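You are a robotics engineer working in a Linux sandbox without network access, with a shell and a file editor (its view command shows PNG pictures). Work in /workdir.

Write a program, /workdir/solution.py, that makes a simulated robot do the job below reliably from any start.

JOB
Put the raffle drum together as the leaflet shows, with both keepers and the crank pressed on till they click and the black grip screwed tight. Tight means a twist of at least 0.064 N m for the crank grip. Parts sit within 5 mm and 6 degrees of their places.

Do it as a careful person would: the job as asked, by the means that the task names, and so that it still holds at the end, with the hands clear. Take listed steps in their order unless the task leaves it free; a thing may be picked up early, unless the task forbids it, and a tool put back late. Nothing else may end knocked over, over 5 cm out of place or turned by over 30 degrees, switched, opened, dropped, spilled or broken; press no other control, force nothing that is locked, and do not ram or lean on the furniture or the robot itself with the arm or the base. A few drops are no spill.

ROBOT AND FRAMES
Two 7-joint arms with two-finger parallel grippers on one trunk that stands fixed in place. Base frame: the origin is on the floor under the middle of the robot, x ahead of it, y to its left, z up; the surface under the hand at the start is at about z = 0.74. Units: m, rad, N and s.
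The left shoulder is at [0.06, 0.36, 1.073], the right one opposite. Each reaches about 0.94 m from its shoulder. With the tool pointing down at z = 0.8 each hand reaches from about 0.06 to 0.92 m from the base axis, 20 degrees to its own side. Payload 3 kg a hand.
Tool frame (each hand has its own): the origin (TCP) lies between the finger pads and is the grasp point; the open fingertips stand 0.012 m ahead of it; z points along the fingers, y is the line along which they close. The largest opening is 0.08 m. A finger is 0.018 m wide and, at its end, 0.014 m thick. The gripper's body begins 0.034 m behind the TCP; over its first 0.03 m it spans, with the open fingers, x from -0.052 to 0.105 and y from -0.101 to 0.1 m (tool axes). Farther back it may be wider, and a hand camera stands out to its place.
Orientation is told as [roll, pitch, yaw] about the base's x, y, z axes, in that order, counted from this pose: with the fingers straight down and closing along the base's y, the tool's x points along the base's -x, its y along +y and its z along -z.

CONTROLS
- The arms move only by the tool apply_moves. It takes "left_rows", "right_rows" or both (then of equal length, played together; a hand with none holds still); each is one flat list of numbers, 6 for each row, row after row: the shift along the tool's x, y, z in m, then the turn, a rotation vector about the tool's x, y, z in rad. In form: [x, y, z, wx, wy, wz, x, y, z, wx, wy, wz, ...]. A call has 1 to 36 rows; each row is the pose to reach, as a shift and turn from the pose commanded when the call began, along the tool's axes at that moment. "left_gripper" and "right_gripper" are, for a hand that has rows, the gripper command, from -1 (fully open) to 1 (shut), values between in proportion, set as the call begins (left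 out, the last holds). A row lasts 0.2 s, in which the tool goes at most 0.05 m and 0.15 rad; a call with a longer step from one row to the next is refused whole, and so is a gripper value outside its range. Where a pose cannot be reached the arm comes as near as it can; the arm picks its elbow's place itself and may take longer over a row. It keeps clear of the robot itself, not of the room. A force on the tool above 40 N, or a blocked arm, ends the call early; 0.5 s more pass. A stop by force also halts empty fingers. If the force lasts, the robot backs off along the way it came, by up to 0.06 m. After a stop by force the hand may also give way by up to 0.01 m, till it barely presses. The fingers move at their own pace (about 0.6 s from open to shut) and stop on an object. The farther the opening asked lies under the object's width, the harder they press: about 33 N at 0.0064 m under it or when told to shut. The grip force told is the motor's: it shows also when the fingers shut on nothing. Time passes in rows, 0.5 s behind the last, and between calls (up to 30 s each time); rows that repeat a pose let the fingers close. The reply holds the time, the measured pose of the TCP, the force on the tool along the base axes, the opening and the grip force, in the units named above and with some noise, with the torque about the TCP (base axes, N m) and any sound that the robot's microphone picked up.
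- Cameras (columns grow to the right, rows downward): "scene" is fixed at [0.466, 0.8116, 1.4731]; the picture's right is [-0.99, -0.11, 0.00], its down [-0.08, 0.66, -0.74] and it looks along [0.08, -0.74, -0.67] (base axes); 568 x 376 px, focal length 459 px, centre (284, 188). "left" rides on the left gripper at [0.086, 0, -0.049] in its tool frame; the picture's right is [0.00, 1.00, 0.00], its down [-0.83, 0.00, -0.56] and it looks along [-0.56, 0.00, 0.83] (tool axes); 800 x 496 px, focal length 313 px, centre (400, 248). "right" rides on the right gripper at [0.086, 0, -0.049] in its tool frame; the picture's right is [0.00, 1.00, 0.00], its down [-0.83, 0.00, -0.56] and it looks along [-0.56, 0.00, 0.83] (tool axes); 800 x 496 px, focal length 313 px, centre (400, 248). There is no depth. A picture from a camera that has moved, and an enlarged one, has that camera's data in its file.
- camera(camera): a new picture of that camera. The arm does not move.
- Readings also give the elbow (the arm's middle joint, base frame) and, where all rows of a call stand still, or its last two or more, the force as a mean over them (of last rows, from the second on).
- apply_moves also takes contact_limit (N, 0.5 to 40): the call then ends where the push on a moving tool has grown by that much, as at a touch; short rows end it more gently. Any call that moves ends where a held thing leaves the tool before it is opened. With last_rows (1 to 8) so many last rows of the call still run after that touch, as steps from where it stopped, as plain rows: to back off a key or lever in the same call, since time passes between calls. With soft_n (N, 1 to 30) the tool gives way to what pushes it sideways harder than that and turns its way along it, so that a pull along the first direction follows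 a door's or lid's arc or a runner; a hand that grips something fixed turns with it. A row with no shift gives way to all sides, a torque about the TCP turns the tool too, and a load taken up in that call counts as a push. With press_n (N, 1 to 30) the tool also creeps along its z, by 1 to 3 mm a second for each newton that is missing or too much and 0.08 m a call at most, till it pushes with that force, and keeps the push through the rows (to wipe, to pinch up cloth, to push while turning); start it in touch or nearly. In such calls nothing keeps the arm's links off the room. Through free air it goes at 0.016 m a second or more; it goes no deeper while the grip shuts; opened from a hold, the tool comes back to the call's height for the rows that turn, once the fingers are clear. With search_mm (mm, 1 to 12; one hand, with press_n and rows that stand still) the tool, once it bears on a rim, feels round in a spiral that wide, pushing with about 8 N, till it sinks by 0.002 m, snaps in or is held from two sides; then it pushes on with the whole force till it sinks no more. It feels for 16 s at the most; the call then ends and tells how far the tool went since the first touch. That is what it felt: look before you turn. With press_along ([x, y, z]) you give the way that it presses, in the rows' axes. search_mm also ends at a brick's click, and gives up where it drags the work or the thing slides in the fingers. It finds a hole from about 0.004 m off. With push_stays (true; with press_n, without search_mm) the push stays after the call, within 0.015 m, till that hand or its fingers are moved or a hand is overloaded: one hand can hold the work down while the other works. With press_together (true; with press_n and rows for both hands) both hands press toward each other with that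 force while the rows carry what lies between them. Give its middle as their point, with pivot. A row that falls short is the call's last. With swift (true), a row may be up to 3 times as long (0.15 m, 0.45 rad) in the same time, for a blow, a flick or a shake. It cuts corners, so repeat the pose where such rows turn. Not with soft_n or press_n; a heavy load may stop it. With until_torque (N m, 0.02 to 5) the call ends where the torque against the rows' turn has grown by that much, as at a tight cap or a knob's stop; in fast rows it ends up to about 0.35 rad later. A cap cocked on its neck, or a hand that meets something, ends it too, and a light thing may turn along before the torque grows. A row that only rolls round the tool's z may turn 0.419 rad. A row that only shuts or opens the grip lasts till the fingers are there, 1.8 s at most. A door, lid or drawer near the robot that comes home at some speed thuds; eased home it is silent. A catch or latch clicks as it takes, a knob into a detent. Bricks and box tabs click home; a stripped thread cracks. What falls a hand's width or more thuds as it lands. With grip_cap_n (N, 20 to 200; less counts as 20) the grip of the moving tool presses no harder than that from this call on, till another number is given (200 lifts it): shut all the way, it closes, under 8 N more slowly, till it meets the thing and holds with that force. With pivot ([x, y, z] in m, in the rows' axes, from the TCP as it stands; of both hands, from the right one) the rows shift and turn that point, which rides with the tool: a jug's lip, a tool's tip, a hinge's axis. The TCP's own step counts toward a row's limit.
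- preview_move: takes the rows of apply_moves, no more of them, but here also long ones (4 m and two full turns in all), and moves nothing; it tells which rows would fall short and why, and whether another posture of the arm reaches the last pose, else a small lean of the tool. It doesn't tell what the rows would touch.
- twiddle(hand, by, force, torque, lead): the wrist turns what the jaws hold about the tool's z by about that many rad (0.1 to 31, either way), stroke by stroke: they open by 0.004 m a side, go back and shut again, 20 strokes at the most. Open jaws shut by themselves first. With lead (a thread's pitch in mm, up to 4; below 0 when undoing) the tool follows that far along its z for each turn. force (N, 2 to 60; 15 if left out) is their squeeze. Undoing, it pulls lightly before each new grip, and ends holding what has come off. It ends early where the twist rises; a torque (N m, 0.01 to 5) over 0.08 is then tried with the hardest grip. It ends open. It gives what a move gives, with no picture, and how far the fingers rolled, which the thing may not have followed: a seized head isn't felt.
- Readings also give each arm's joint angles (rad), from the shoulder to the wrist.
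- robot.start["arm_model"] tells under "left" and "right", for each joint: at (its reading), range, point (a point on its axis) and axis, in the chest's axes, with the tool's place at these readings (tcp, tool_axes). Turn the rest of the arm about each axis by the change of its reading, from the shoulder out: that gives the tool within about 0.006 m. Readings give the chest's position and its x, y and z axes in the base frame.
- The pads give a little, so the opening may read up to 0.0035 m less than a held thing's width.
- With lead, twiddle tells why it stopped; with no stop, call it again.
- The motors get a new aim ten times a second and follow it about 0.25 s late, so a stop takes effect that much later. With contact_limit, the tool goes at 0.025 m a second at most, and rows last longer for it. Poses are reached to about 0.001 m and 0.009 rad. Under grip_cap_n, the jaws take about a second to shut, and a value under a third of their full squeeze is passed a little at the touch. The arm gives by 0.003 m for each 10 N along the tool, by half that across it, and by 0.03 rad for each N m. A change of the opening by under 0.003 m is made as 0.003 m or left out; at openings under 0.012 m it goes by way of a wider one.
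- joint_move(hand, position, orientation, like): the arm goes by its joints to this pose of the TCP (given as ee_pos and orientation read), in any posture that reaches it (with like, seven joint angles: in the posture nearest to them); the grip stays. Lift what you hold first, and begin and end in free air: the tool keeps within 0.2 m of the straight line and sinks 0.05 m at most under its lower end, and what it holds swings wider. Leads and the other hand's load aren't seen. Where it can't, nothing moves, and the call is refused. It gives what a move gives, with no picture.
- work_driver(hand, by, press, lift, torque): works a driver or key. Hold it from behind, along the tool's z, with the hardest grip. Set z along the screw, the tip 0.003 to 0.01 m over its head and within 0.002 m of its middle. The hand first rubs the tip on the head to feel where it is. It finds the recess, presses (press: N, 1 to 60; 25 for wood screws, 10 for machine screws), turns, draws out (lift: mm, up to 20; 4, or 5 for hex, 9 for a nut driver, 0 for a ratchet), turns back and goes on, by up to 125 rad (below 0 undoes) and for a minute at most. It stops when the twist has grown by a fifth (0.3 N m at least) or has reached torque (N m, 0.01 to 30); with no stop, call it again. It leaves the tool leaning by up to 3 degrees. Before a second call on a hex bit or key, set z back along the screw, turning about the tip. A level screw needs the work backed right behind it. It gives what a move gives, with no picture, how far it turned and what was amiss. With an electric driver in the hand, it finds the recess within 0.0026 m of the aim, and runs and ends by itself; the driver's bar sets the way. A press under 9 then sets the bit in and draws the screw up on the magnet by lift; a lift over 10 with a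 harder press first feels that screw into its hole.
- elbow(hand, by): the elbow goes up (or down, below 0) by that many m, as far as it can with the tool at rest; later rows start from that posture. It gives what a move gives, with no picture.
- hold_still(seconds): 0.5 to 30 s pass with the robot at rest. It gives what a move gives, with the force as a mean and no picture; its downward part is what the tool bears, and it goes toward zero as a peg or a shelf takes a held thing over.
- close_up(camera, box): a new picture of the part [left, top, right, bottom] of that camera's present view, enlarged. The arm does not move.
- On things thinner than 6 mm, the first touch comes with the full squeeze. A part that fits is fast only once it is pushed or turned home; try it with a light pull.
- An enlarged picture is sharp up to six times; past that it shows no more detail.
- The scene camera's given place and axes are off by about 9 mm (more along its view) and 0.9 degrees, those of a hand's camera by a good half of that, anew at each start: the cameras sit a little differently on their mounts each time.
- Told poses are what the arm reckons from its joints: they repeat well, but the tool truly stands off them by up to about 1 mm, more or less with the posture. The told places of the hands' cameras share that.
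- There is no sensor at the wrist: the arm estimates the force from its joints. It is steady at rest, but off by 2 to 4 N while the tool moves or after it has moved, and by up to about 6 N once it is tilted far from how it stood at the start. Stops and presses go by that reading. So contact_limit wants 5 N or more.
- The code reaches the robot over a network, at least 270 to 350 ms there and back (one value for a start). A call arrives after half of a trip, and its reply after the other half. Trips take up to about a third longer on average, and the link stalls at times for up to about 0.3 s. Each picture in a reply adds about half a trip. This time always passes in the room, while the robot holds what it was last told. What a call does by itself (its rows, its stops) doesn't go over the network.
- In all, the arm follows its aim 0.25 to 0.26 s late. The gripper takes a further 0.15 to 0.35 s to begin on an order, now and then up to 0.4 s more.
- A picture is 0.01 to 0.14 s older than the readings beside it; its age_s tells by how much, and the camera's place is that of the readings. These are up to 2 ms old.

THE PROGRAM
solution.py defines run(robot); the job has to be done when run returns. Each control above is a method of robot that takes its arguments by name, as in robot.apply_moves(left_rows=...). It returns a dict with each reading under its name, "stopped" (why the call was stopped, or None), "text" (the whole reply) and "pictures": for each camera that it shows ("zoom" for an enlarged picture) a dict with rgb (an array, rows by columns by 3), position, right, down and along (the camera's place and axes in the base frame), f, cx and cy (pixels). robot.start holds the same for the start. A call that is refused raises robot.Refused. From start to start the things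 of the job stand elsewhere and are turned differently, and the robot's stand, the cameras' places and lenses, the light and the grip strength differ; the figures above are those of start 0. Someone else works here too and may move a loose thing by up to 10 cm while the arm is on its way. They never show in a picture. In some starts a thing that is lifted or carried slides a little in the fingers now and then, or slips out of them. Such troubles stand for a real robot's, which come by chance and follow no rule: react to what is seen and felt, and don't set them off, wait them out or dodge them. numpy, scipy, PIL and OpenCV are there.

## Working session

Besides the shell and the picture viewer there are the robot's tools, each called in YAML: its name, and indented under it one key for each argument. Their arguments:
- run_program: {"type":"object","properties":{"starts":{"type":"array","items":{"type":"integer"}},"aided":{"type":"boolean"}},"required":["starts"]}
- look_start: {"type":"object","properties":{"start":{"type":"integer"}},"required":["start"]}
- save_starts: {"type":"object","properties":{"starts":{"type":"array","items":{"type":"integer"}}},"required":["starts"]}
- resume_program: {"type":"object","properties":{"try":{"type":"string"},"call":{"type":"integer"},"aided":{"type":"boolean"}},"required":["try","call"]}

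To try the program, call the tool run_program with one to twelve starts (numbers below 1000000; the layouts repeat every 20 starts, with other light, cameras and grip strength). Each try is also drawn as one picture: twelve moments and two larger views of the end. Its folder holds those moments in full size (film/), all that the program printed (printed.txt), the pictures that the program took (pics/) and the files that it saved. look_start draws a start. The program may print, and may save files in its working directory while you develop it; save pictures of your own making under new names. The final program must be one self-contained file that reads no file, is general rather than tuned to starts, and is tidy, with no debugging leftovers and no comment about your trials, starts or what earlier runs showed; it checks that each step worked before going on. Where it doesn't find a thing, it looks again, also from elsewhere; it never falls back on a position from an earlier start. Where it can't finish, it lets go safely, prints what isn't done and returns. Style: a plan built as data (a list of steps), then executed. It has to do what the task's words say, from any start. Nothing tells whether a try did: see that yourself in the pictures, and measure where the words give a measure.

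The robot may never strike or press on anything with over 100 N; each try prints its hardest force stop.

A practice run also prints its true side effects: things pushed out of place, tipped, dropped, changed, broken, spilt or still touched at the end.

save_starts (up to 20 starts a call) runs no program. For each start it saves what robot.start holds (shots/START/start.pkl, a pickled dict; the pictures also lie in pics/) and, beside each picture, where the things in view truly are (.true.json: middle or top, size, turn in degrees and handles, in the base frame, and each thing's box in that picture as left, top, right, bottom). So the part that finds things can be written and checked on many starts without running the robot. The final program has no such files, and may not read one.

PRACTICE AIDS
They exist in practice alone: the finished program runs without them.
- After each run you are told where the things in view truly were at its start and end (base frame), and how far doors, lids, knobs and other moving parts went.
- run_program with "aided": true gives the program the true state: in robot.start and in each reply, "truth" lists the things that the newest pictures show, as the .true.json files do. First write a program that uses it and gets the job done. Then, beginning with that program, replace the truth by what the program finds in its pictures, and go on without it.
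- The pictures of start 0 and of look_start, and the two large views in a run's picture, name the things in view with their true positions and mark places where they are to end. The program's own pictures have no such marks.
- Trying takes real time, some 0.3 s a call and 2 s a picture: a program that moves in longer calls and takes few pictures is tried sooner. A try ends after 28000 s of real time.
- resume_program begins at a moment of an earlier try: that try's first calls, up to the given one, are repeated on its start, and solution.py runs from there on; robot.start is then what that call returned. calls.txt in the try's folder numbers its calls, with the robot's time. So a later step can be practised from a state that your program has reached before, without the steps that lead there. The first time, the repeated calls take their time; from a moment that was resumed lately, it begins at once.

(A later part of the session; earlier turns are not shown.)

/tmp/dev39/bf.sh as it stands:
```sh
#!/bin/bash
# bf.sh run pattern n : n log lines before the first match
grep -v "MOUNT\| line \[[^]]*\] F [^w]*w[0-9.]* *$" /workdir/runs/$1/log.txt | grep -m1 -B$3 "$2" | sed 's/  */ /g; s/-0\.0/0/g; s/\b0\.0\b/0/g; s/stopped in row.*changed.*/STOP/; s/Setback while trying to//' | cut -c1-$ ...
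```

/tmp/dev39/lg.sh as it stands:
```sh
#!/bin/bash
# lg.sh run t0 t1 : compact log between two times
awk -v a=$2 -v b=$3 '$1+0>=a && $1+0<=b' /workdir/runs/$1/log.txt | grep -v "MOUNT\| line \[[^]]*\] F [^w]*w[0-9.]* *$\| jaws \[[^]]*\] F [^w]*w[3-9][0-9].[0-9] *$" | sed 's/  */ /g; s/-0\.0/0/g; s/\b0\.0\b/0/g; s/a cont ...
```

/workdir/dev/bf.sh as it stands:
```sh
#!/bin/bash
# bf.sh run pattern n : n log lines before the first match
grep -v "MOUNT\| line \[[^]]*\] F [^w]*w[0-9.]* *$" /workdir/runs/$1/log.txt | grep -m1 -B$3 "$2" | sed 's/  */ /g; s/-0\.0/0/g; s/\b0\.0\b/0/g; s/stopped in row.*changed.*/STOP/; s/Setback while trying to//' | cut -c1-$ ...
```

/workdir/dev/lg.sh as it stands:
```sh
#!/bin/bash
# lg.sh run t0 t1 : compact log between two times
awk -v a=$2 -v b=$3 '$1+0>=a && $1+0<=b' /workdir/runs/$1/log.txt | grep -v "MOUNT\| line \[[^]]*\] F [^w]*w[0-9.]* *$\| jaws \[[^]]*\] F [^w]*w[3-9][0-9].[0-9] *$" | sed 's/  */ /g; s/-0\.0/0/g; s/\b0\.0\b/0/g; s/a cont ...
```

```bash
cd /workdir && grep -n "PRINT\|search\|examine\|SURVEY\|on_a_seat" runs/039_start294/log.txt | cut -c1-170 | head -48; sed -n '/^POSTS/,/^$/p;/^POST\b/,/^$/p' dev/m2_parts.py | head -60
```

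```text
1:   0.0  SURVEY
6:  32.8   search leaflet [[0.931, 0.013, 0.742]] True
7:  32.8   search base [[0.631, 0.12, 0.742]] True
8:  32.8   on_a_seat drum 0.00 False
9:  32.8   search drum [[0.656, 0.348, 0.795]] True
10:  32.8   on_a_seat post 0.00 False
11:  32.8   search post [[0.494, -0.195, 0.747]] True
12:  32.8   on_a_seat post 0.00 False
13:  32.8   search post [[0.645, -0.094, 0.748]] True
14:  32.8   on_a_seat sign 0.00 False
15:  32.8   search sign [[0.429, 0.195, 0.747]] True
16:  32.8   on_a_seat crank 0.00 False
17:  32.8   search crank [[0.527, -0.099, 0.741]] True
18:  32.8   on_a_seat grip 0.00 False
19:  32.8   search grip [[0.393, -0.218, 0.751]] True
20:  32.8   on_a_seat keeper 0.00 False
21:  32.8   search keeper [[0.433, 0.066, 0.741]] True
22:  32.8   on_a_seat keeper 0.00 False
23:  32.8   search keeper [[0.475, 0.313, 0.742]] True
30:  60.4  PRINT Setback while trying to stand both posts in the base: the post isn't where it was.
31:  60.4  SURVEY
42:  94.8   on_a_seat post 0.23 False
43:  94.8   search post [[0.588, -0.154, 0.748]] True
44: 122.2   examine post [13, 14, 15, 16] ([0.588, -0.154, 0.748], [1.0, 0.0, 0.0])
118: 285.7  PRINT Setback while trying to stand both posts in the base: the post slipped out of the fingers.
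119: 285.7  SURVEY
131: 320.5   on_a_seat post 0.23 False
132: 320.5   search post [[0.681, -0.04, 0.747]] True
133: 349.2   examine post [38, 39, 40, 41] ([0.681, -0.04, 0.747], [1.0, 0.0, 0.0])
163: 421.8  PRINT Setback while trying to stand both posts in the base: the post slipped out of the fingers.
164: 421.8  SURVEY
176: 455.5   on_a_seat post 0.23 False
177: 455.5   search post [[0.527, 0.09, 0.774], [0.724, -0.104, 0.753], [0.477, 0.109, 0.752]] False
178: 495.6   examine post [55, 56, 57, 58] False
179: 533.9   examine post [59, 60, 61, 62] False
180: 570.0   examine post [63, 64, 65, 66] False
191: 611.5   on_a_seat post 0.23 False
192: 611.5   search post [[0.549, 0.038, 0.771], [0.724, -0.104, 0.756], [0.593, 0.213, 0.762]] False
193: 665.2   examine post [75, 76, 77, 78] False
194: 701.7   examine post [79, 80, 81, 82] False
195: 738.6   examine post [83, 84, 85, 86] False
205: 775.1   on_a_seat post 0.20 False
206: 775.1   search post [[0.538, 0.038, 0.773], [0.723, -0.104, 0.754], [0.553, 0.103, 0.773], [0.992, 0.584, 0.776]] False
207: 825.4   examine post [95, 96, 97, 98] False
208: 858.7   examine post [99, 100, 101, 102] False
209: 893.6   examine post [103, 104, 105, 106] False
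210: 926.8   examine post [107, 108, 109, 110] False
212: 926.8  PRINT Setback while trying to stand both posts in the base: can't find the post.
POST = Solid([prism(outline, 0, (-6, 6), 0.7) for outline in [
    [(-18.5, -18.8), (18.5, -18.8), (20, -17.3), (20, 0), (-20, 0), (-20, -17.3)],
    [(-27, 0), (27, 0), (15, 96), (-15, 96)],
    *mirrored([(4.5, 96), (15, 96), (15, 123.9), (7.1, 123.9), (4.5, 120)])]], spacing=1.5)
SIGN = Solid([prism(sum(mirrored([(60, 0), (60, 32), (57, 35.9), (51, 38.8), (42, 41.6), (30, 43.7), (15, 45.2),
                                  (0, 45.7)]), []), 1, (-3, 3), 0.75)], spacing=1.5)
REST = Solid([box((-30, 30), ys, (0, z)) for ys, z in (((-18, -3.7), 13), ((-3.7, 3.7), 4.5), ((3.7, 18), 13))],
             spacing=1.5)
SQUARE_END = Solid([box((103, 120), (-2.75, 2.75), (-2.75, 2.75))], spacing=0.5)
HEXAGON = np.array([(np.cos(a), np.sin(a)) for a in np.arange(6) * 60 * DEG])
DRUM = Solid([prism(HEXAGON * 63, 0, (-59.7, -56)), prism(HEXAGON * 63, 0, (56, 59.7)),
              prism(HEXAGON * 61, 0, (-56, 56)),
              lathe([(-85.3, 10.95), (-59.7, 10.95)], 0), lathe([(59.7, 10.95), (85.3, 10.95)], 0),
              lathe([(-103.2, 4), (-85.3, 4)], 0), lathe([(85.3, 4), (103, 4)], 0),
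              *SQUARE_END.pieces], spacing=1.5)
HATCH = Solid([], [edge for x, y in ((41.2, 23.2), (38.8, 20.8)) for up in (1, -1)
                   for edge in opening((-x, x), (-y, y), 54.5, up)])
KEEPER = Solid([box((-8.9, 8.9), (-17.82, 17.82), (0, 16.1), 0.94)],
               opening((-6.4, 6.4), (-15.4, 15.4), 0, up=-1), spacing=0.6)
CRANK = Solid([lathe([(0, 9.96), (18, 9.96)], 2), box((-6.42, 6.42), (-63.75, -7), (0, 9), 1.75),
               lathe([(9, 2.8), (19.2, 2.8), (20, 2)], 2, centre=(0, -55))],
              opening((-3.3, 3.3), (-3.3, 3.3), 18), spacing=0.8)
GRIP = Solid([lathe(profile, 2, sides=48) for profile in (
    [(0, 9.8), (11, 9.9)], [(11, 9.9), (15, 10.45)], [(15, 10.45), (25, 12.5), (34.5, 12.5), (39.7, 9)])])

POSTS = Kind("post", POST, 1.3, resting(POST, (-90, 0)), HALF_TURNS,
             pinches((0, 0, 114), -Z, [X], 30, (0, 15, -15, 30, -30), final=True)
             + pinches((7.7, 0, 35), -X, [Z, -Z], 46, (0, 20, -20, 35, -35))
             + pinches((7.7, 0, 65), -X, [Z, -Z], 38.5, (0, 20, -20), play=11, cost=1))
SIGNS = Kind("sign", SIGN, 1.7, [pose((0, 0, 0.005)), *resting(SIGN, (0, 90))], HALF_TURNS,
             pinches((0, 0, 36), -Z, [X], 6, (0, 15, -15, 30, -30), final=True)
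             + pinches((30, 0, 34), -Z, [X], 6, (0, -20), cost=1, final=True)
             + pinches((-30, 0, 34), -Z, [X], 6, (0, 20), cost=1, final=True)
             + pinches((0, 10.6, 23), -Y, [X, -X], 45.5, (0, 25, -25))
             + pinches((50, 0, 20), -X, [Z, -Z], 6, (0, -30)), "yellow")
DRUMS = Kind("drum", DRUM, 1.0, [pose((0, 0, 0.0546))], [pose()],
             pinches((-72.7, 0, 4), -Z, [-X], 22, (-20, -30), play=24, final=True)
             + pinches((72.7, 0, 4), -Z, [X], 22, (-20, -30), play=24, final=True), lift=0.09, axis=X)
KEEPERS = Kind("keeper", KEEPER, 1.75, resting(KEEPER, (0, 0), (180, 0), (90, 0), (0, 90)), HALF_TURNS,
               pinches((0, 0, 13.7), -Z, [X], 35.6, (0, 15, -15, 28, -28), play=14, final=True)
               + pinches((0, 0, 13.7), -Z, [Y], 17.7, (0, 25, -25), play=14)
               + pinches((0, 0, 2.3), Z, [Y], 17.7, (0, 25, -25), play=14)
               + pinches((0, 10, 13.7), -Z, [Y], 17.7, (-30,), play=14, cost=1)
               + pinches((5, 0, 8), -X, [Y, -Y], 16, (0, 25, -25), play=14, cost=1), "yellow")
CRANKS = Kind("crank", CRANK, 1.6, resting(CRANK, (0, 0), (180, -1.8), (90, 3.4), (-90, 3.4)), [pose()],
              pinches((0, 0, 17), -Z, [Y], 19.5, (0, -15, 15, -28, 28), play=14, final=True)
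              + pinches((0, 0, 17), -Z, [-Y], 19.5, (0, -15, 15, -28, 28), play=14, cost=1.5, final=True)
              + pinches((0, -30, 4), Z, [Y, -Y], 12.4, (0, 25, -25), play=14)
              + pinches((6, -34, 4.5), -X, [Y, -Y], 9, (0, 30, -30), play=14)
              + pinches((-6, -34, 4.5), X, [Y, -Y], 9, (0, 30, -30), play=14), "yellow", axis=Z)
GRIPS = Kind("grip", GRIP, 1.75, resting(GRIP, (-84, 0), (0, 0), (180, 0)), [spin(Z, k * 90 * DEG) for k in range(4)],
             pinches((0, 0, 32), -Z, [X], 24, final=True)
             + pinches((3.5, 0, 5), -X, [-Z, Z], 19.5, (0, 20, -20, 32, -32), play=18)
             + pinches((0, 0, 3), Z, [X], 19.5), "black")
```

View /workdir/runs/039_start294/film.png

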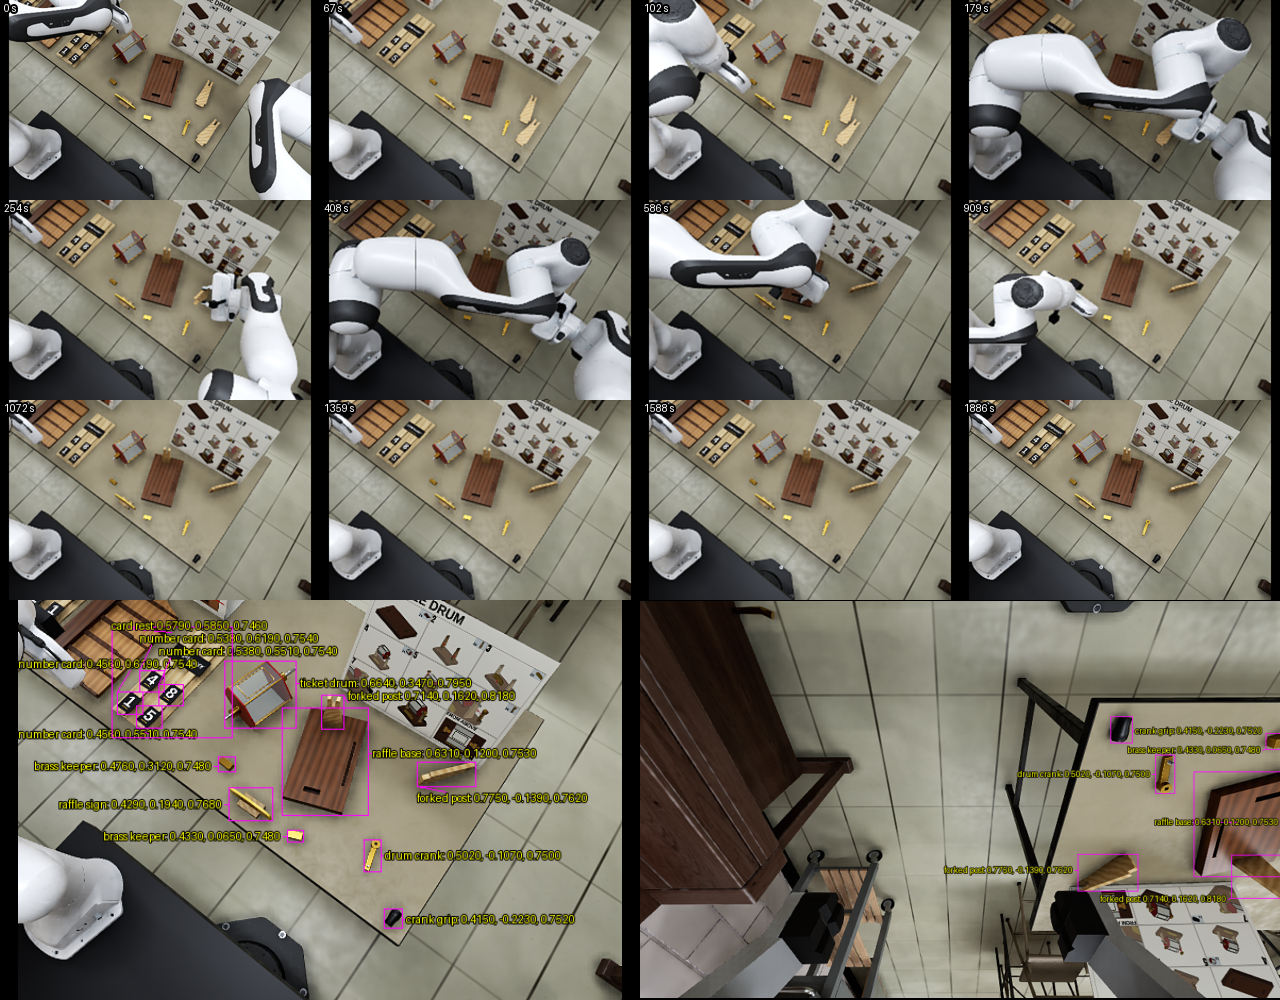

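```bash
cd /workdir && sed -n '1,75p' dev/m2_parts.py; sed -n '/^GRIPS/,$p' dev/m2_parts.py | tail -n +5
```

```text
# ---------------------------------------------------------------- the kit (drawn in mm)

def mirrored(outline):
    return [outline, [(-a, b) for a, b in outline]]


BASE = Solid([box((-125, 125), (-75, 75), (2, 26), 1)],
             opening((-98.5, -85.5), (-10.5, 30.5), 26) + opening((85.5, 98.5), (-10.5, 30.5), 26)
             + opening((-60.7, 60.7), (-61.6, -54.4), 26), spacing=3)
POST = Solid([prism(outline, 0, (-6, 6), 0.7) for outline in [
    [(-18.5, -18.8), (18.5, -18.8), (20, -17.3), (20, 0), (-20, 0), (-20, -17.3)],
    [(-27, 0), (27, 0), (15, 96), (-15, 96)],
    *mirrored([(4.5, 96), (15, 96), (15, 123.9), (7.1, 123.9), (4.5, 120)])]], spacing=1.5)
SIGN = Solid([prism(sum(mirrored([(60, 0), (60, 32), (57, 35.9), (51, 38.8), (42, 41.6), (30, 43.7), (15, 45.2),
                                  (0, 45.7)]), []), 1, (-3, 3), 0.75)], spacing=1.5)
REST = Solid([box((-30, 30), ys, (0, z)) for ys, z in (((-18, -3.7), 13), ((-3.7, 3.7), 4.5), ((3.7, 18), 13))],
             spacing=1.5)
SQUARE_END = Solid([box((103, 120), (-2.75, 2.75), (-2.75, 2.75))], spacing=0.5)
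HEXAGON = np.array([(np.cos(a), np.sin(a)) for a in np.arange(6) * 60 * DEG])
DRUM = Solid([prism(HEXAGON * 63, 0, (-59.7, -56)), prism(HEXAGON * 63, 0, (56, 59.7)),
              prism(HEXAGON * 61, 0, (-56, 56)),
              lathe([(-85.3, 10.95), (-59.7, 10.95)], 0), lathe([(59.7, 10.95), (85.3, 10.95)], 0),
              lathe([(-103.2, 4), (-85.3, 4)], 0), lathe([(85.3, 4), (103, 4)], 0),
              *SQUARE_END.pieces], spacing=1.5)
HATCH = Solid([], [edge for x, y in ((41.2, 23.2), (38.8, 20.8)) for up in (1, -1)
                   for edge in opening((-x, x), (-y, y), 54.5, up)])
KEEPER = Solid([box((-8.9, 8.9), (-17.82, 17.82), (0, 16.1), 0.94)],
               opening((-6.4, 6.4), (-15.4, 15.4), 0, up=-1), spacing=0.6)
CRANK = Solid([lathe([(0, 9.96), (18, 9.96)], 2), box((-6.42, 6.42), (-63.75, -7), (0, 9), 1.75),
               lathe([(9, 2.8), (19.2, 2.8), (20, 2)], 2, centre=(0, -55))],
              opening((-3.3, 3.3), (-3.3, 3.3), 18), spacing=0.8)
GRIP = Solid([lathe(profile, 2, sides=48) for profile in (
    [(0, 9.8), (11, 9.9)], [(11, 9.9), (15, 10.45)], [(15, 10.45), (25, 12.5), (34.5, 12.5), (39.7, 9)])])


def printed_line(a, b):
    """A line on the leaflet's leaning board, between two points given across and up the board."""
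    board = pose((0, -0.0965, 0.0015), X * 63 * DEG)
    return (*apply(board, np.array([(*a, 0.1), (*b, 0.1)]) * MM), board[:3, 2], board[:3, 2])


LEAFLET = Solid([prism([(-96.5, 1.5), (-94, 0), (41, 264.6), (38.3, 266)], 0, (-210, 210))],
                [printed_line((u, 10), (u, 273)) for u in (-67, 67)]
                + [printed_line((-200, v), (200, v)) for v in (98, 186, 273)], spacing=5)


def pad_outline(side):
    corners = np.array([
        (-7.62, 7.92, -7.21), (-8.41, -0.01, -6.63), (-8.23, -0.16, -0.29), (-8.23, 1.4, 1.99),
        (-8.45, -0.08, 4.41), (-8.15, -0.03, 7.99), (-5.72, -0.15, 10.24), (-2.65, 0.11, 11.21),
        (0.84, 0.75, 10.19), (2.92, -0.26, 10.57), (6.31, -0.09, 10.53), (6.85, 10.36, 10.22),
        (9.18, 9.31, 7.17), (9.28, 9.26, -7.03), (9.56, 7.9, -7.21)])
    corners = (corners + (0.4, 40, 0)) * (1, side, 1) * MM
    return [(a, b, X, X) for a, b in zip(corners, np.roll(corners, -1, 0))]


OPEN_PADS = Solid([], pad_outline(1) + pad_outline(-1), spacing=0.4)
FINGER = Solid([prism(sum(mirrored([(9, -7), (9, 8), (5, 11.5)]), []), 1, (0, 14.5)),
                prism([(7.5, -7), (16, -7), (26.5, -23), (26.5, -35), (11, -35)], 0, (-10.5, 10.5))], spacing=3)
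PALM = Solid([
    Convex([(x * sx, y * sy, z) for x, y, z in [(20, 101, -34), (32, 104, -100)]
            for sx in (-1, 1) for sy in (-1, 1)]),
    box((-53, -27), (-19, 19), (-88, -50)),
    prism([(112, -73), (96, -49), (70, -64), (87, -90)], 1, (-21, 21)),
    prism([(80, -70), (85, -85), (30, -105), (30, -90)], 1, (-8, 8))], spacing=8)


def gripper(T, opening):
    return [(PALM, T)] + [(FINGER, T @ side @ pose((0, opening / 2, 0))) for side in HALF_TURNS]


@dataclass(eq=False)
class Grasp:

MAKESHIFT_GRASPS = {
    POSTS: [*all_round([(0, 0, -9), (0, 0, 60)], Y, 40), *all_round([(0, 0, 35)], Y, 46),
            *all_round([(0, 0, 98), (0, 0, 116)], Y, 31), *all_round([(0, 0, -8), (0, 0, 35), (0, 0, 100)], X, 12)],
    SIGNS: [*all_round([(x, 0, 23) for x in (-25, 0, 25)], Z, 45),
            *all_round([(-50, 0, 20), (50, 0, 20), (0, 0, 10), (0, 0, 35)], Y, 6)],
    KEEPERS: [*all_round([(0, y, 8) for y in (-11, 0, 11)], X, 17.7), *all_round([(0, 0, 8)], Y, 35.6),
              *all_round([(0, y, 8) for y in (-11, 0, 11)], Z, 16)],
    CRANKS: [*all_round([(0, -30, 4.5), (0, -54, 4.5)], X, 12.4), *all_round([(0, -34, 4.5)], Z, 9),
             *all_round([(0, 0, 9)], X, 19.5), *all_round([(0, 0, 9)], Z, 18)],
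    GRIPS: [*all_round([(0, 0, 6)], Y, 19.5), *all_round([(0, 0, 30)], Y, 24), *all_round([(0, 0, 20)], Z, 39.5)]}
POST_HOLDS = (pinches((0, 0, 101), -Z, [X, -X], 31, (0, 8, -8), play=44)
              + pinches((0, 0, 106), -Z, [X, -X], 30, (15, -15, 30, -30), play=44, cost=0.5))
DRUM_HOLDS = sum((pinches((x, 0, 80), -Z, [X, -X], 30, (0, 15, -15, 30, -30), play=0) for x in (-40, 0)), [])
STEADYING = POST_HOLDS + DRUM_HOLDS
FINGERTIPS = pinches((0, 0, 14), -Z, turns(2, np.arange(0, 360, 30) * DEG) @ X, 0, (0, 25, -25, -45), play=0)
CRANK_HOLDS = pinches((0, 0, 18), -Z, [Y, -Y], 19.5, play=14)


@dataclass(eq=False)
class Joint:
    """How a part goes onto its host: down the z axis of one of the seats, the last `depth` mm of it in touch.

    It slides to within `short` mm of the seat without force, from no farther off than `catch` (mm along x and y).
    `play` is how far it may sit off its seat (mm and degrees). `guide` is the hole or pin that takes it."""
    part: Kind
    host: Kind
    seats: list
    depth: float
    short: float
    catch: tuple
    play: tuple
    guide: Solid = None
    fastening: str = "loose"
    steadied: bool = False


MORTISE = Joint(POSTS, BASES, [pose((x, 0.01, 0.026)) for x in (-0.092, 0.092)], depth=19, short=4, catch=(0.6, 1.3),
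                play=(1, 1, 0.6, 0.5, 1.5, 0.7), guide=Solid([], opening((-6.5, 6.5), (-20.5, 20.5), 0), 0.5))
SLOT = Joint(SIGNS, BASES, [pose((0, -0.058, 0.017))], depth=9, short=4, catch=(0.6, 0.5),
             play=(1, 1, 0.6, 3, 1, 1), guide=Solid([], opening((-60.7, 60.7), (-3.6, 3.6), 9), 0.5))
FORKS = Joint(DRUMS, BASES, [pose((0, 0.01, 0.126))], depth=35, short=5, catch=(0.8, 2),
              play=(1, 1, 0.6, 15, 0.1, 0.1))
FORK_TOP = Joint(KEEPERS, POSTS, [pose((0, 0, 0.113))], depth=11, short=5, catch=(0.7, 0.7),
                 play=(0.5, 0.5, 0.6, 1, 1, 1), fastening="click")
SQUARE = Joint(CRANKS, DRUMS, [frame((0.103, 0, 0), X, Y)], depth=17, short=7, catch=(0.7, 0.7),
               play=(1, 1, 0.6, 0.3, 0.3, 10), guide=Solid([box((-2.75, 2.75), (-2.75, 2.75), (0, 17))], spacing=0.5),
               fastening="click", steadied=True)
STUD = Joint(GRIPS, CRANKS, [pose((0, -0.055, 0.009))], depth=11, short=6.5, catch=(0.7, 0.7),
             play=(0.3, 0.3, 2, 0.3, 0.3, 0.01), fastening="thread", steadied=True)
JOINT_OF = {joint.part: joint for joint in (MORTISE, SLOT, FORKS, FORK_TOP, SQUARE, STUD)}


@dataclass(eq=False)
class Thing:
    """A thing and its place: on the table, in an arm's fingers or on its host (the `parent`); None if unknown."""
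    kind: Kind
    place: np.ndarray = None
    parent: object = None
    joint: Joint = None
    seat: np.ndarray = None

    @property
    def T(self):
        return self.place if self.parent is None else self.parent.T @ self.place

    @T.setter
    def T(self, T):
        self.place = T if self.parent is None else inv(self.parent.T) @ T

    @property
    def body(self):
        return self.kind.solid, self.T

    def lay(self, T):
        """Notes that the thing lies loose at T or, with None, that it is lost."""
        self.place, self.parent, self.joint, self.seat = T, None, None, None
```

```bash
cd /workdir && sed -n '1,420p' dev/m6_plan.py
```

```text
# ---------------------------------------------------------------- planning moves

BACK = pose((0, 0, -0.07))
FIRST_TURN = 4.4
# Places for a hand-over (x counted from the nearest that is well over the table), the part's lean and a toll.
MEETINGS = [((0, 0, 0.94), 0, 0), ((0.07, 0, 0.94), 0, 0.1),
            ((0.07, -0.14, 0.94), 0, 0.3), ((0.07, 0.14, 0.94), 0, 0.3),
            ((0, 0, 1.05), 0, 0.4), ((0, 0, 1), 45, 0.8),
            ((0, -0.12, 0.96), 0, 1.2), ((0, 0.12, 0.96), 0, 1.2),
            ((0, 0, 1.13), 0, 1.6), ((0, 0, 1.1), 45, 2)]


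@dataclass
class Obstacles:
    """Placed solids, each with the berth that it is given, and balls (x, y, z, radius)."""
    bodies: list = field(default_factory=list)
    balls: np.ndarray = field(default_factory=lambda: np.zeros((0, 4)))

    def with_bodies(self, bodies):
        return Obstacles(self.bodies + [(*body, 0) for body in bodies], self.balls)

    def with_arm(self, arm, q, opening):
        hand = [(*body, 8 * MM) for body in gripper(arm.kin.tool(q), opening)]
        return Obstacles(self.bodies + hand, np.vstack([self.balls, arm.kin.balls(q) + (0, 0, 0, 0.015)]))

    def gap_to(self, bodies, enough=0.03):
        for solid, T in bodies:
            for other, S, berth in self.bodies:
                berth += 2 * MM * (solid is PALM)
                enough = clearance(solid, T, other, S, enough + berth) - berth
                if enough < 0:
                    return enough
            enough = np.min(solid.distance(apply(inv(T), self.balls[:, :3])) - self.balls[:, 3], initial=enough)
        return enough

    def gap_to_balls(self, balls):
        centres, radii = balls[:, :3], balls[:, 3]
        gaps = [centres[:, 2] - TABLE - TableTop.CLUTTER]
        gaps += [solid.distance(apply(inv(T), centres)) - berth for solid, T, berth in self.bodies]
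        gaps += [np.linalg.norm(centres - ball[:3], axis=1) - ball[3] for ball in self.balls]
        return np.min(np.array(gaps) - radii)


@dataclass(eq=False)
class Move:
    """A hand's visit to a part at the pose T, with its postures there, drawn back empty, and shifted by `lift`."""
    arm: Arm
    grasp: Grasp
    T: np.ndarray
    cost: float
    at: np.ndarray
    back: np.ndarray
    lifted: np.ndarray = None
    lift: np.ndarray = None
    action: str = None
    detail: object = None

    def meant(self, action, detail=None, cost=0.0):
        return replace(self, action=action, detail=detail, cost=self.cost + cost)


def cheapest(moves):
    return min(filter(None, moves), key=lambda move: move.cost, default=None)


class Bench:
    """What is known of the table, the things on it and the two arms."""

    def __init__(self, arms, kinds):
        self.arms = arms
        self.things = [Thing(kind) for kind in kinds]
        self.top = None
        self.mishaps = Counter()

    def the(self, kind):
        return next(thing for thing in self.things if thing.kind is kind)

    def placed(self):
        return [thing for thing in self.things if thing.place is not None]

    def lying(self):
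        """The parts that lie loose."""
        return [thing for thing in self.placed() if thing.kind.grasps and thing.parent is None]

    def stands(self):
        """The flat things that a part may have come to lie on since the start."""
        return [self.the(BASES), self.the(RESTS)] if self.top else []

    def spare(self, kind):
        return [thing for thing in self.placed() if thing.kind is kind and not thing.joint]

    def mounted(self, kind=None):
        return [thing for thing in self.things if thing.joint and kind in (None, thing.kind)]

    def free_seats(self, joint):
        return [(host, seat) for host in self.things if host.kind is joint.host for seat in joint.seats
                if not any(thing.parent is host and thing.seat is seat for thing in self.things)]

    def other(self, arm):
        return self.arms[arm is self.arms[0]]

    def peril(self, part, points):
        """How bad (0 to 1) it would be if the part fell from these points: it might go over the table's edge, hit
        other people's things, get stuck on the base or knock something light away."""
        beside_base = np.abs(apply(inv(self.the(BASES).T), points)) - BASE.half_size
        safety = np.minimum(self.top.inland(points), beside_base[..., :2].max(-1).clip(min=0) + 0.045)
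        for light in set(self.spare(GRIPS) + self.spare(RESTS)) - {part}:
            apart = np.linalg.norm((points - light.T[:3, 3])[..., :2], axis=-1)
            safety = np.minimum(safety, apart + 0.1 * self.top.inland(light.T[:3, 3]) + 0.02 * (light.kind is RESTS))
        return np.exp(-safety / (0.04 + 0.25 * np.abs(points[..., 2] - TABLE)))

    def over_table(self, bodies):
        points = np.vstack([apply(T, solid.probes) for solid, T in bodies])
        return np.min(self.top.height(points) if self.top else points[:, 2] - TABLE)


class Planner:
    """Finds moves that keep `leeway` (rad) in the joints and a `berth` round all that isn't being worked on.

    The leaflet, which might topple, is given `extra` room."""

    def __init__(self, bench, leeway=0.07, berth=2 * MM, extra=10 * MM):
        self.bench, self.leeway, self.berth, self.extra = bench, leeway, berth, extra

    def obstacles(self, *ignored):
        def berth(thing):
            return 0 if thing.joint else self.berth + self.extra * (thing.kind is LEAFLETS)
        return Obstacles([(*thing.body, berth(thing)) for thing in self.bench.placed() if thing not in ignored])

    def reach(self, arm, grasp, T, obstacles, lift=None, roll=0.0, floor=0.0):
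        """The visit with that grasp, during which the part moves by `lift` or the tool rolls; None if it can't be."""
        kin, tool = arm.kin, T @ grasp.G
        if np.linalg.norm(tool[:3, 3] - kin.shoulder) > 1 or tool[2, 2] > 0.3:
            return None
        Q = kin.postures(tool, self.leeway)
        rolled = Q + np.eye(7)[6] * roll * kin.signs[6]
        fits = kin.leeway(rolled) > self.leeway
        if not fits.any():
            return None
        Q, strain = Q[fits], np.maximum(kin.strain(Q[fits]), kin.strain(rolled[fits]))
        ends = [tool @ BACK] + ([] if lift is None else [pose(lift) @ tool])
        room = 0.012
        for P in [tool, *(blend(tool, end, share) for end in ends for share in (0.25, 0.55, 1)),
                  *rolling(tool, roll), *rolling(ends[-1], roll)]:
            hand = gripper(P, grasp.opening)
            if self.bench.over_table(hand) < floor + 0.8 * MM or (room := obstacles.gap_to(hand, room)) < 0:
                return None
        for i in np.argsort(strain)[::8][:6]:
            postures = [Q[i]] + [kin.nearest(end, Q[i], self.leeway) for end in ends]
            if all(q is not None and obstacles.gap_to_balls(kin.balls(q)) > 5 * MM for q in postures):
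                distrust = 4 * max(self.bench.mishaps[arm, grasp] - 1, 0)
                return Move(arm, grasp, T, strain[i] + grasp.cost + 1 - room / 0.012 + distrust, *postures, lift=lift)

    def lifting(self, kind, T, holds, obstacles):
        """The visits that lift a loose part from T, or lay it there: straight up, or off a seat it has dropped on."""
        seats = [host.T @ seat for host, seat in self.bench.free_seats(JOINT_OF[kind]) if host.joint]
        lift = kind.lift * next((S[:3, 2] for S in seats if gap(S, T)[0] < 0.02), Z)
        floor = min(self.bench.over_table([(kind.solid, T)]), 0)
        return (self.reach(*hold, T @ twin, obstacles, lift, floor=floor) for hold in holds for twin in kind.twins)

    def picks(self, part, obstacles):
        return self.lifting(part.kind, part.T, itertools.product(self.bench.arms, part.kind.grasps), obstacles)

    def at_hand(self, kind):
        """Whether a part of that kind is held, or lies where one of its usual grasps gets at it."""
        return any(part.parent or any(self.picks(part, self.obstacles(part))) for part in self.bench.spare(kind))

    def comes_free(self, part, shift, obstacles):
        """Whether a lying part can be shifted so without more than brushing other things."""
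        brushed = Obstacles([(solid, T, clearance(*part.body, solid, T, 0) - 2 * MM)
                             for solid, T, _ in obstacles.bodies])
        return brushed.gap_to([(part.kind.solid, pose(shift * share) @ part.T) for share in np.linspace(0, 1, 7)]) > 0

    def fishing(self, part, obstacles):
        """The visits that draw a part out of a tight spot, with any grasp that fits."""
        floor = min(self.bench.over_table([part.body]), 0)
        rises = self.comes_free(part, part.kind.lift * Z, obstacles)
        for grasp in MAKESHIFT_GRASPS.get(part.kind, []):
            lift = part.kind.lift * Z if rises else 0.01 * Z - 0.07 * (part.T @ grasp.G)[:3, 2]
            if rises or self.comes_free(part, lift, obstacles):
                yield from (self.reach(arm, grasp, part.T, obstacles, lift, floor=floor) for arm in self.bench.arms)

    def sliding(self, part, obstacles):
        """The visit that slides a part lying flat, with the fingertips on top of it, to where it can be picked up."""
        heights = apply(part.T, part.kind.solid.corners)[:, 2]
        crown = np.append(apply(part.T, part.kind.solid.centre)[:2], heights.max())
        floor = min(np.ptp(heights), 0.015)
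        for distance in (0.03, 0.06, 0.1) if np.ptp(heights) < 0.03 else ():
            shifts = distance * turns(2, np.arange(0, 360, 30) * DEG) @ X
            for shift in shifts[np.argsort(self.bench.peril(part, crown + shifts))]:
                if (self.bench.top.inland(crown + shift) > 0.05 and self.comes_free(part, shift, obstacles)
                        and any(self.picks(replace(part, place=pose(0.85 * shift) @ part.T), obstacles))):
                    if move := cheapest(self.reach(arm, grasp, pose(crown), obstacles, shift, floor=floor)
                                        for arm in self.bench.arms for grasp in FINGERTIPS):
                        return move

    def seating(self, arm, grasp, joint, S, obstacles):
        """The visit that puts a part on the seat at S."""
        lift = S[:3, 2] * (joint.depth * MM + joint.part.lift)
        if joint.fastening == "thread":
            return cheapest(self.reach(arm, grasp, S @ spin(Z, a * DEG), obstacles, lift, FIRST_TURN)
                            for a in range(0, 360, 15))
        return cheapest(self.reach(arm, grasp, S @ twin, obstacles, lift) for twin in joint.part.twins)

    def hold(self, arm, joint, obstacles):
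        """The visit that steadies the work: the far post is held against the crank's push, and fingertips on top
        of the drum keep it from turning with the grip."""
        if joint is SQUARE:
            thing = min(self.bench.mounted(POSTS), key=lambda post: post.seat[0, 3])
            T, grasps = thing.T, self.post_holds(thing)
        else:
            thing = self.bench.the(DRUMS)
            T, grasps = upright(thing.T), DRUM_HOLDS
        move = cheapest(self.reach(arm, grasp, T, obstacles) for grasp in grasps)
        return move and move.meant("hold", thing)

    def post_holds(self, post):
        """The grasps for a standing post; the pads have to stay under its keeper."""
        capped = any(keeper.parent is post for keeper in self.bench.mounted(KEEPERS))
        return [grasp for grasp in POST_HOLDS if not capped or grasp.G[2, 3] < 0.103]

    def turning(self, arm, crank, angle, obstacles):
        """The visit that turns the crank by its hub; near a half turn it may go either way round."""
        angles = [a for a in (angle, angle - np.copysign(2 * np.pi, angle)) if abs(a) < 3.8]
        moves = [(self.reach(arm, grasp, crank, obstacles, roll=-a), a) for grasp in CRANK_HOLDS for a in angles]
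        return cheapest(move.meant("turn", a) for move, a in moves if move)

    def landing(self, arm):
        """The visit that lowers the arm's load, however it is held, onto a free spot."""
        part, obstacles = arm.load, self.obstacles(arm.load)
        solid, moves = part.kind.solid, []
        for spot in self.spots(part, ()):
            T = pose((*spot[:2, 3], 0), Z * heading(spot[:, 1])) @ DOWN
            below = -min(apply(T @ part.place, solid.corners)[:, 2].min(), -13 * MM)
            moves.append(self.reach(arm, replace(arm.grasp, G=inv(part.place)),
                                    pose((TABLE + below) * Z) @ T @ part.place, obstacles, (0.03 + solid.radius) * Z))
        return cheapest(moves)

    def waiting(self, arm):
        """The posture in which an arm is out of the way; with a load it stays low over the bare table."""
        if arm.load:
            top, obstacles = self.bench.top, self.obstacles(arm.load)
            space = top.space([thing.body for thing in self.bench.placed() if thing is not arm.load])
            places = np.array(list(itertools.product((0.45, 0.55, 0.65), (0.45, 0.35, 0.25), (0.92, 1.0))))
            places[:, 1] *= arm.side
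            for place in places[np.argsort(self.bench.peril(arm.load, places) - np.abs(places[:, 1]))]:
                T = pose(place) @ DOWN
                bodies = gripper(T, arm.width) + [(arm.load.kind.solid, T @ arm.load.place)]
                if (top.under(place, space) > 0.05 and len(arm.kin.postures(T))
                        and min(obstacles.gap_to(bodies), self.bench.over_table(bodies)) >= 0.03):
                    return arm.kin.easiest(T)
        return arm.parked

    def workable(self, joint):
        """Whether a seat is within reach with the base where it is (and, for the crank, all that follows)."""
        bench = self.bench
        fixed = self.obstacles(*bench.spare(joint.part), *bench.lying(), bench.the(CRANKS))

        def seats(arm, joint, poses):
            return any(self.seating(arm, grasp, joint, S, fixed)
                       for S in poses for grasp in joint.part.grasps if grasp.final)

        def serves(arm):
            if joint.steadied:
                raised = bench.the(BASES).T @ FORKS.seats[0] @ spin(X, np.pi) @ SQUARE.seats[0]
                if not (self.turning(arm, raised, np.pi, fixed) and seats(arm, STUD, [raised @ STUD.seats[0]])
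                        and all(self.hold(bench.other(arm), held, fixed) for held in {joint, STUD})):
                    return False
            return joint is STUD or seats(arm, joint, [host.T @ seat for host, seat in bench.free_seats(joint)])

        return any(map(serves, bench.arms))

    def in_the_way(self, bodies):
        """The lying parts that these bodies would touch or make hard to pick up."""
        now, zone = self.obstacles(*self.bench.lying()), Obstacles().with_bodies(bodies)

        def shut_in(part):
            easy, hard = (cheapest(self.picks(part, around)) for around in (now, now.with_bodies(bodies)))
            return easy is not None and (hard is None or hard.cost > easy.cost + 1.5)

        return [part for part in self.bench.lying()
                if part.kind is not SIGNS and (zone.gap_to([part.body]) < 0.012 or shut_in(part))]

    def part_for(self, joint):
        """A part that can be brought to the joint, if possible the one nearest to the base; None if there is none."""
        base = self.bench.the(BASES)
        parts = sorted(self.bench.spare(joint.part), key=lambda part: (not part.parent, gap(part.T, base.T)[0]))
        return next((part for part in parts if self.route(part, joint)), None)

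    def ready(self, joint):
        """Whether the joint can be made without moving the base."""
        judge = Planner(self.bench, 0.16, 4 * MM) if joint is SQUARE else Planner(self.bench, 0.1)
        return self.at_hand(joint.part) and judge.workable(joint) and (joint is STUD or bool(self.part_for(joint)))

    def spots(self, thing, keep_out):
        """Poses in which a part could be laid down, on bare table and well apart from all else."""
        top, solid = self.bench.top, thing.kind.solid
        others = [other.body for other in self.bench.placed() if other is not thing]
        spare = top.space(others + list(keep_out)) - solid.radius
        peril = self.bench.peril(thing, np.insert(top.grid, 2, TABLE + 0.06, axis=2))
        merit = spare.clip(max=0.06) - 0.2 * np.linalg.norm(top.grid - (0.48, 0), axis=2) - 0.15 * peril
        merit[spare < 0.012] = -np.inf
        for _ in range(6):
            if np.isfinite(merit.max()):
                spot = top.grid[np.unravel_index(merit.argmax(), merit.shape)]
                merit[np.linalg.norm(top.grid - spot, axis=2) < 0.09] = -np.inf
                for rest, yaw in itertools.product(thing.kind.rests, range(0, 360, 45)):
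                    if apply(rest, solid.corners)[:, 2].min() < 1 * MM:
                        yield pose((*spot, TABLE), Z * yaw * DEG) @ rest

    def meetings(self, thing):
        """The places for a hand-over, best first: each one's toll, and the poses that the part may have there."""
        meetings = []
        for (x, y, z), lean, toll in MEETINGS:
            point = np.array((max(0.46, self.bench.top.front + 0.13) + x, y, z))
            poses = [pose(point, turns(2, yaw * DEG) @ R @ turns(1, lean * DEG))
                     for yaw in (0, 45) for R in Rotation.create_group("O").as_matrix()]
            meetings.append((toll + 12 * self.bench.peril(thing, point) ** 2, poses))
        return sorted(meetings, key=lambda meeting: meeting[0])

    def route(self, thing, joint=None, keep_out=()):
        """The cheapest picks, hand-overs and put-downs that bring a part to a seat, or else out of the way.

        A state of the search is the number of a place on the table, a hold (arm, grasp), or None once seated."""
        bench, kind = self.bench, thing.kind
        obstacles = self.obstacles(thing)
        holds = list(itertools.product(bench.arms, kind.grasps))
        places = [thing.T, *self.spots(thing, keep_out)]
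        meetings = self.meetings(thing)

        @cache
        def offers(hold, meeting):
            moves = (self.reach(*hold, P, obstacles) for P in meetings[meeting][1]
                     if obstacles.gap_to([(kind.solid, P)]) > 0.02)
            return list(filter(None, moves))

        def passes(mover, stayer):
            """Whether one arm can come and go while the other stays."""
            crowd = Obstacles().with_arm(stayer.arm, stayer.at, stayer.grasp.width)
            return all(crowd.gap_to_balls(mover.arm.kin.balls(q)) > 0
                       for q in (mover.at, *np.linspace(mover.back, mover.arm.parked, 10)))

        def hand_over(giver, taker):
            twins = [twin for twin in kind.twins if fit_together(giver[1], taker[1], twin)]
            best = None
            for meeting, (toll, _) in enumerate(meetings if twins else []):
                pairs = [(given, self.reach(*taker, given.T @ twin, obstacles))
                         for given in offers(giver, meeting) for twin in twins]
                best = cheapest([best] + [taken.meant("hand_over", given, given.cost + toll)
                                          for given, taken in pairs
                                          if taken and passes(taken, given) and passes(given, taken)])
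                if best and best.cost < giver[1].cost + taker[1].cost + 3.5 + toll:
                    break
            return best

        def visit(action, hold, place):
            move = cheapest(self.lifting(kind, places[place], [hold], obstacles.with_bodies(keep_out if place else ())))
            return move and move.meant(action)

        def seat(hold):
            moves = [(self.seating(*hold, joint, host.T @ S, obstacles), (joint, host, S))
                     for host, S in bench.free_seats(joint)]
            arms_cross = joint.steadied and hold[0].side * bench.the(BASES).T[1, 0] < -0.3
            return cheapest(move.meant("seat", where, 6 * arms_cross) for move, where in moves if move)

        start = (thing.parent, thing.parent.grasp) if thing.parent else 0
        workers = [arm for arm in bench.arms
                   if joint and (not joint.steadied or self.hold(bench.other(arm), joint, obstacles))]
        endings = {hold: move for hold in filter(None, [start, *holds])
                   if hold[0] in workers and hold[1].final and (move := seat(hold))}

        def still_to_pay(state):
            if not joint:
                return 0
            return endings[state].cost if state in endings else min(m.cost for m in endings.values()) + (
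                1.5 if isinstance(state, int) else 6)

        def options(state):
            """The next states, each with its toll, the least that its move may cost, and the search for that."""
            if isinstance(state, int):
                return [(hold, 0, 1.5 + hold[1].cost, partial(visit, "pick", hold, state)) for hold in holds]
            return ([(hold, 3, 3 + hold[1].cost + state[1].cost, partial(hand_over, state, hold))
                     for hold in holds if hold[0] is not state[0]]
                    + [(place, 4 + 8 * bench.peril(thing, places[place][:3, 3] + 0.05 * Z), 1.5,
                        partial(visit, "put", state, place)) for place in range(1, len(places))])

        order, done = itertools.count(), set()
        queue = [(0, 0, 0, start, [], None)]
        while queue and (endings or not joint):
            _, _, cost, state, moves, search_move = heapq.heappop(queue)
            if state in done:
                continue
            if search_move:
                least, move = search_move[0], search_move[1]()
                if move:
                    cost += max(move.cost, least)
                    heapq.heappush(queue, (cost + still_to_pay(state), -next(order), cost, state, moves + [move], None))
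                continue
            if state is None or not joint and isinstance(state, int) and state > 0:
                return moves
            done.add(state)
            if state in endings:
                last = endings[state]
                heapq.heappush(queue, (cost + last.cost, -next(order), 0, None, moves + [last], None))
            for after, toll, least, look_for in options(state):
                heapq.heappush(queue, (cost + toll + least + still_to_pay(after), next(order), cost + toll, after,
                                       moves, (least, look_for)))

    def base_path(self, joint, movable):
        """The cheapest way to slide the base over bare table to where the joint can be made with ease."""
        bench, top = self.bench, self.bench.top
        base = bench.the(BASES)
        start, stride = base.T, 4
        fixed = [thing for thing in bench.placed() if thing.parent is None and thing not in (base, *movable)]
        cell = top.cells(start[:3, 3])
        thinned = np.s_[cell[0] % stride::stride, cell[1] % stride::stride]

        def space_round_base(things):
```

```bash
cd /workdir && grep -n "sight sign" runs/039_start286/log.txt | cut -c1-150 | tail -12 | head -7; sed -n '/^class Grasp/,/^POSTS/p' dev/m2_parts.py; echo; W=150 dev/bf.sh 039_start287 "refused" 4;  W=170 dev/lg.sh 039_start287 $(grep -m1 refused runs/039_start287/log.txt | awk '{print $1, $1+25}') | grep -v sight | head
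```

```text
850:1792.5    sight sign rest [219, 221, 223, 225] 0.96/1.00 [0.1 -0.0 0.3 | 0.0 0.0 0.0] 
862:1792.5   sight sign [220, 222, 224, 226] 0.35/0.07 [0.7 -0.3 0.1 | 2.4 0.4 0.1] seat[0.1 -0.1 0.0 | 0.5 -0.0 -0.0]
871:1828.0   sight sign [228, 230, 232, 234] 0.54/0.07 [0.1 -0.3 0.1 | 2.5 0.2 0.1] seat[-0.5 -0.1 0.0 | 0.6 -0.2 -0.1]
872:1828.0   sight sign rest [227, 229, 231, 233] 0.95/1.00 [-0.0 0.2 0.0 | 0.0 0.0 -0.2] 
893:1859.1    sight sign [236, 238, 240, 242] 0.94/0.06 [-0.8 -0.3 0.1 | 2.3 -0.3 0.1] seat[-1.4 -0.0 0.0 | 0.3 -0.7 -0.1]
894:1859.1    sight sign rest [235, 237, 239, 241] 0.96/1.00 [-0.1 -0.1 -0.0 | 0.0 0.0 0.1] 
906:1859.1   sight sign [236, 238, 240, 242] 0.42/0.06 [0.3 -0.2 0.1 | 1.9 0.3 0.2] seat[-0.3 0.0 -0.0 | 0.0 -0.1 0.0]
class Grasp:
    """The tool's pose on a part. Only `final` grasps serve to put the part in its place."""
    G: np.ndarray
    width: float
    opening: float
    cost: float
    final: bool


def pinches(point, approach, camera_sides, width, tilts=(0,), play=16, cost=0.0, final=False):
    """Grasps at a point (mm), for each side that the camera may be on and each tilt about the pads' axis."""
    return [Grasp(frame(np.array(point) * MM, approach, side) @ spin(Y, tilt * DEG), width * MM,
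                  (width + play) * MM, cost + abs(tilt - tilts[0]) / 25, final)
            for side in camera_sides for tilt in tilts]


def all_round(points, closing, width):
    """Narrow grasps from all sides at the points (mm), with the pads closing along that axis."""
    sides = [frame(np.array(point) * MM, way, np.roll(closing, 1)) @ spin(X, 90 * DEG)
             for point in points for way in (closing, -closing)]
    return [Grasp(side @ spin(Y, angle * DEG) @ pose(-short * MM * Z), width * MM, (width + 9) * MM, short / 8, False)
            for side in sides for angle in range(0, 360, 18) for short in (3, 7.5, 10.5)]


def resting(solid, *ways):
    """The solid's poses on a table, centred on the origin, after turns about y and then x (degrees)."""
    rests = [spin(X, roll * DEG) @ spin(Y, pitch * DEG) for pitch, roll in ways]
    return [pose(-np.r_[apply(T, solid.centre)[:2], apply(T, solid.corners)[:, 2].min()]) @ T for T in rests]


@dataclass(eq=False)
class Kind:
    """A sort of thing: the merit that a sighting of it needs, how it can lie (the usual way first), the turns
    that leave it the same, its grasps, its colour, how high it is lifted, and the axis of its round hub."""
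    name: str
    solid: Solid
    merit: float
    rests: list
    twins: list = field(default_factory=lambda: [pose()])
    grasps: list = field(default_factory=list)
    tone: str = None
    lift: float = 0.05
    axis: np.ndarray = None


HALF_TURNS = [pose(), spin(Z, np.pi)]
LEAFLETS = Kind("leaflet", LEAFLET, 0.9, [pose()])
BASES = Kind("base", BASE, 1.35, [pose()])
RESTS = Kind("sign rest", REST, 1.35, [pose()])
POSTS = Kind("post", POST, 1.3, resting(POST, (-90, 0)), HALF_TURNS,

 434.4 sight keeper [45, 46] 0.99/1.00 [-0.1 0 -0.1 | 0 0 0] 
 436.2 . l touch [-0.5 -0.4 0.4 | -0.1 0.3 -0.1] F [-0.1, 1.1, 1.9] w49.6 
 438.2 . l jaws [0.2 0.4 0.4 | 0.1 0 0] F [-1.1, 0.2, 2.5] w35.5 
 440.1 SEAT keeper left g[0] c0.5 at[0.499, 003, 0.879]
 443.9 refused it found no way there; nothing moved
 443.9 refused it found no way there; nothing moved
 446.0 refused it found no way there; nothing moved
 446.0 refused it found no way there; nothing moved
 446.0 PRINT Setback while trying to press both keepers on till they click: the left arm refused a move.
 446.0 SURVEY
 467.9 roll [124.0, -138.0, -75.0, -243.0, -218.0, -61.0]
 467.9 BRING keeper keeper
 467.9 SEAT keeper left g[0] c0.5 at[0.499, 004, 0.88]
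```

```bash
cd /workdir && W=150 dev/bf.sh 039_start288 "fell short" 7; echo; W=150 dev/bf.sh 039_start288 "no way to bring" 7; echo;  W=150 dev/bf.sh 039_start284 "crank isn't where" 12
```

```text
1256.1 . l jaws [-0.4 0.2 0.4 | -0.2 0 0.1] F [-3.1, 0.5, -0.4] w37.7 
1263.0 SEAT grip right g[0] c0.8 at[0.794, 039, 0.922]
1270.5 STEADY left grip
1272.8 . l jaws [-0.3 0.4 -0.2 | 0 -0.1 0.1] F [-1.7, -0.6, -0.4] w29.5 
1277.5 sight base [163] 0.82/0.16 [-1.6 -1.7 0 | 0 0 -0.2] 
1277.5 sight drum [163] 0.85/0.90 [-0.9 -2.1 1.0 | -13.9 0.1 0] seat[-0.9 1.2 -0.6 | 165.7 0.1 0.1]
1279.9 . l line [-0.7 -22.7 2.5 | -8.8 -0.2 -0.3] F [-0.6, 0.4, 0] w29.5 ['left hand out of reach, approached as far as the arm can: row 2 (row 2: the
1281.0 PRINT  start the grip on the crank's stud: the left arm fell short of its aim.

 834.4 sight post [101, 103, 105, 107] 0.98/0.51 [0.1 0.2 0 | 0 0 0] seat[0 -0.4 -0.2 | -0.1 0 -0.2]
 834.4 sight sign [101, 103, 105, 107] 0.79/0.68 [0.1 0 0 | -0.1 0 0] seat[-0.1 0.1 0.4 | -0.7 0.4 0.1]
 834.4 sight sign rest [100, 102, 104, 106] 0.95/1.00 [-0.2 0.1 -0.1 | 0 0 -0.1] 
 834.4 sight crank [100, 102, 104, 106] 0.92/1.00 [0 0.3 -0.1 | 0 0 0.2] 
 834.4 sight grip [100, 102, 104, 106] 0.84/1.00 [-0.1 -0.2 0.2 | 0 0 0] 
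 834.4 sight keeper [101, 103, 105, 107] 0.88/1.00 [-0.2 0 -0.1 | -0.1 0.4 0] seat[-0.4 0.7 0.1 | -0.3 -0.7 -0.2]
 834.4 sight keeper [101, 103, 105, 107] 0.97/0.14 [0.2 0 0 | 0.1 0.3 -0.1] seat[0.2 0 0.1 | -0.1 0.1 0.2]
 834.4 PRINT  press the crank on till it clicks: found no way to bring the crank to its place.

1128.1 sight base [125] 0.96/0.11 [0 0.4 -0.1 | 0 0 -0.1] 
1128.1 sight drum [125] 0.86/0.69 [-0.3 -0.4 -0.8 | -0.9 0.1 0] seat[-0.3 1.1 -0.5 | 170.7 0 0.3]
1128.1 sight base [124, 125] 0.97/0.11 [0 0.4 -0.1 | 0 0 0] 
1128.1 sight drum [124, 125] 0.86/0.90 [0.2 -0.1 0.3 | -1.2 -0.1 -0.1] seat[-0.1 1.2 -0.8 | 169.5 0 0.2]
1130.9 . l touch [0 0 -0.6 | 0.3 -0.1 0] F [-0.6, -1.0, 1.3] w29.4 
1133.8 . l touch [-0.5 -0.5 -12.6 | 0.3 0 0] F [-1.0, -0.4, 1.6] w29.4 STOP
1135.5 sight base [126] 0.97/0.12 [-0.8 0.6 -0.1 | 0 0 -0.1] 
1135.5 sight drum [126] 0.70/0.71 [-1.1 1.2 -0.8 | 1.9 -0.1 0] seat[-1.2 0.1 0.2 | 171.4 0 0.1]
1135.5 load grip 127 0.73 0.73 [-0.3 -0.1 0 | 0.1 0 -0.1] vs grasp [-0.4 -0.1 0.1 | 0.1 0 -0.1] 
1168.2 sight base [128, 129, 130] 0.84/0.08 [0 0.8 0 | 0 0 -0.1] 
1168.2 sight drum [128, 129, 130] 0.50/0.39 [2.0 -2.9 1.3 | 4.6 -0.1 0] seat[0.9 2.8 -1.6 | 176.0 -0.1 0]
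1168.2 sight crank [128, 129, 130] 0.46/1.00 [-1.3 3.8 1.1 | 0.1 0.1 2.5] seat[-2.0 3.1 0.9 | 0.2 0.1 4.0]
1168.2 PRINT  start the grip on the crank's stud: the crank isn't where it was.
```

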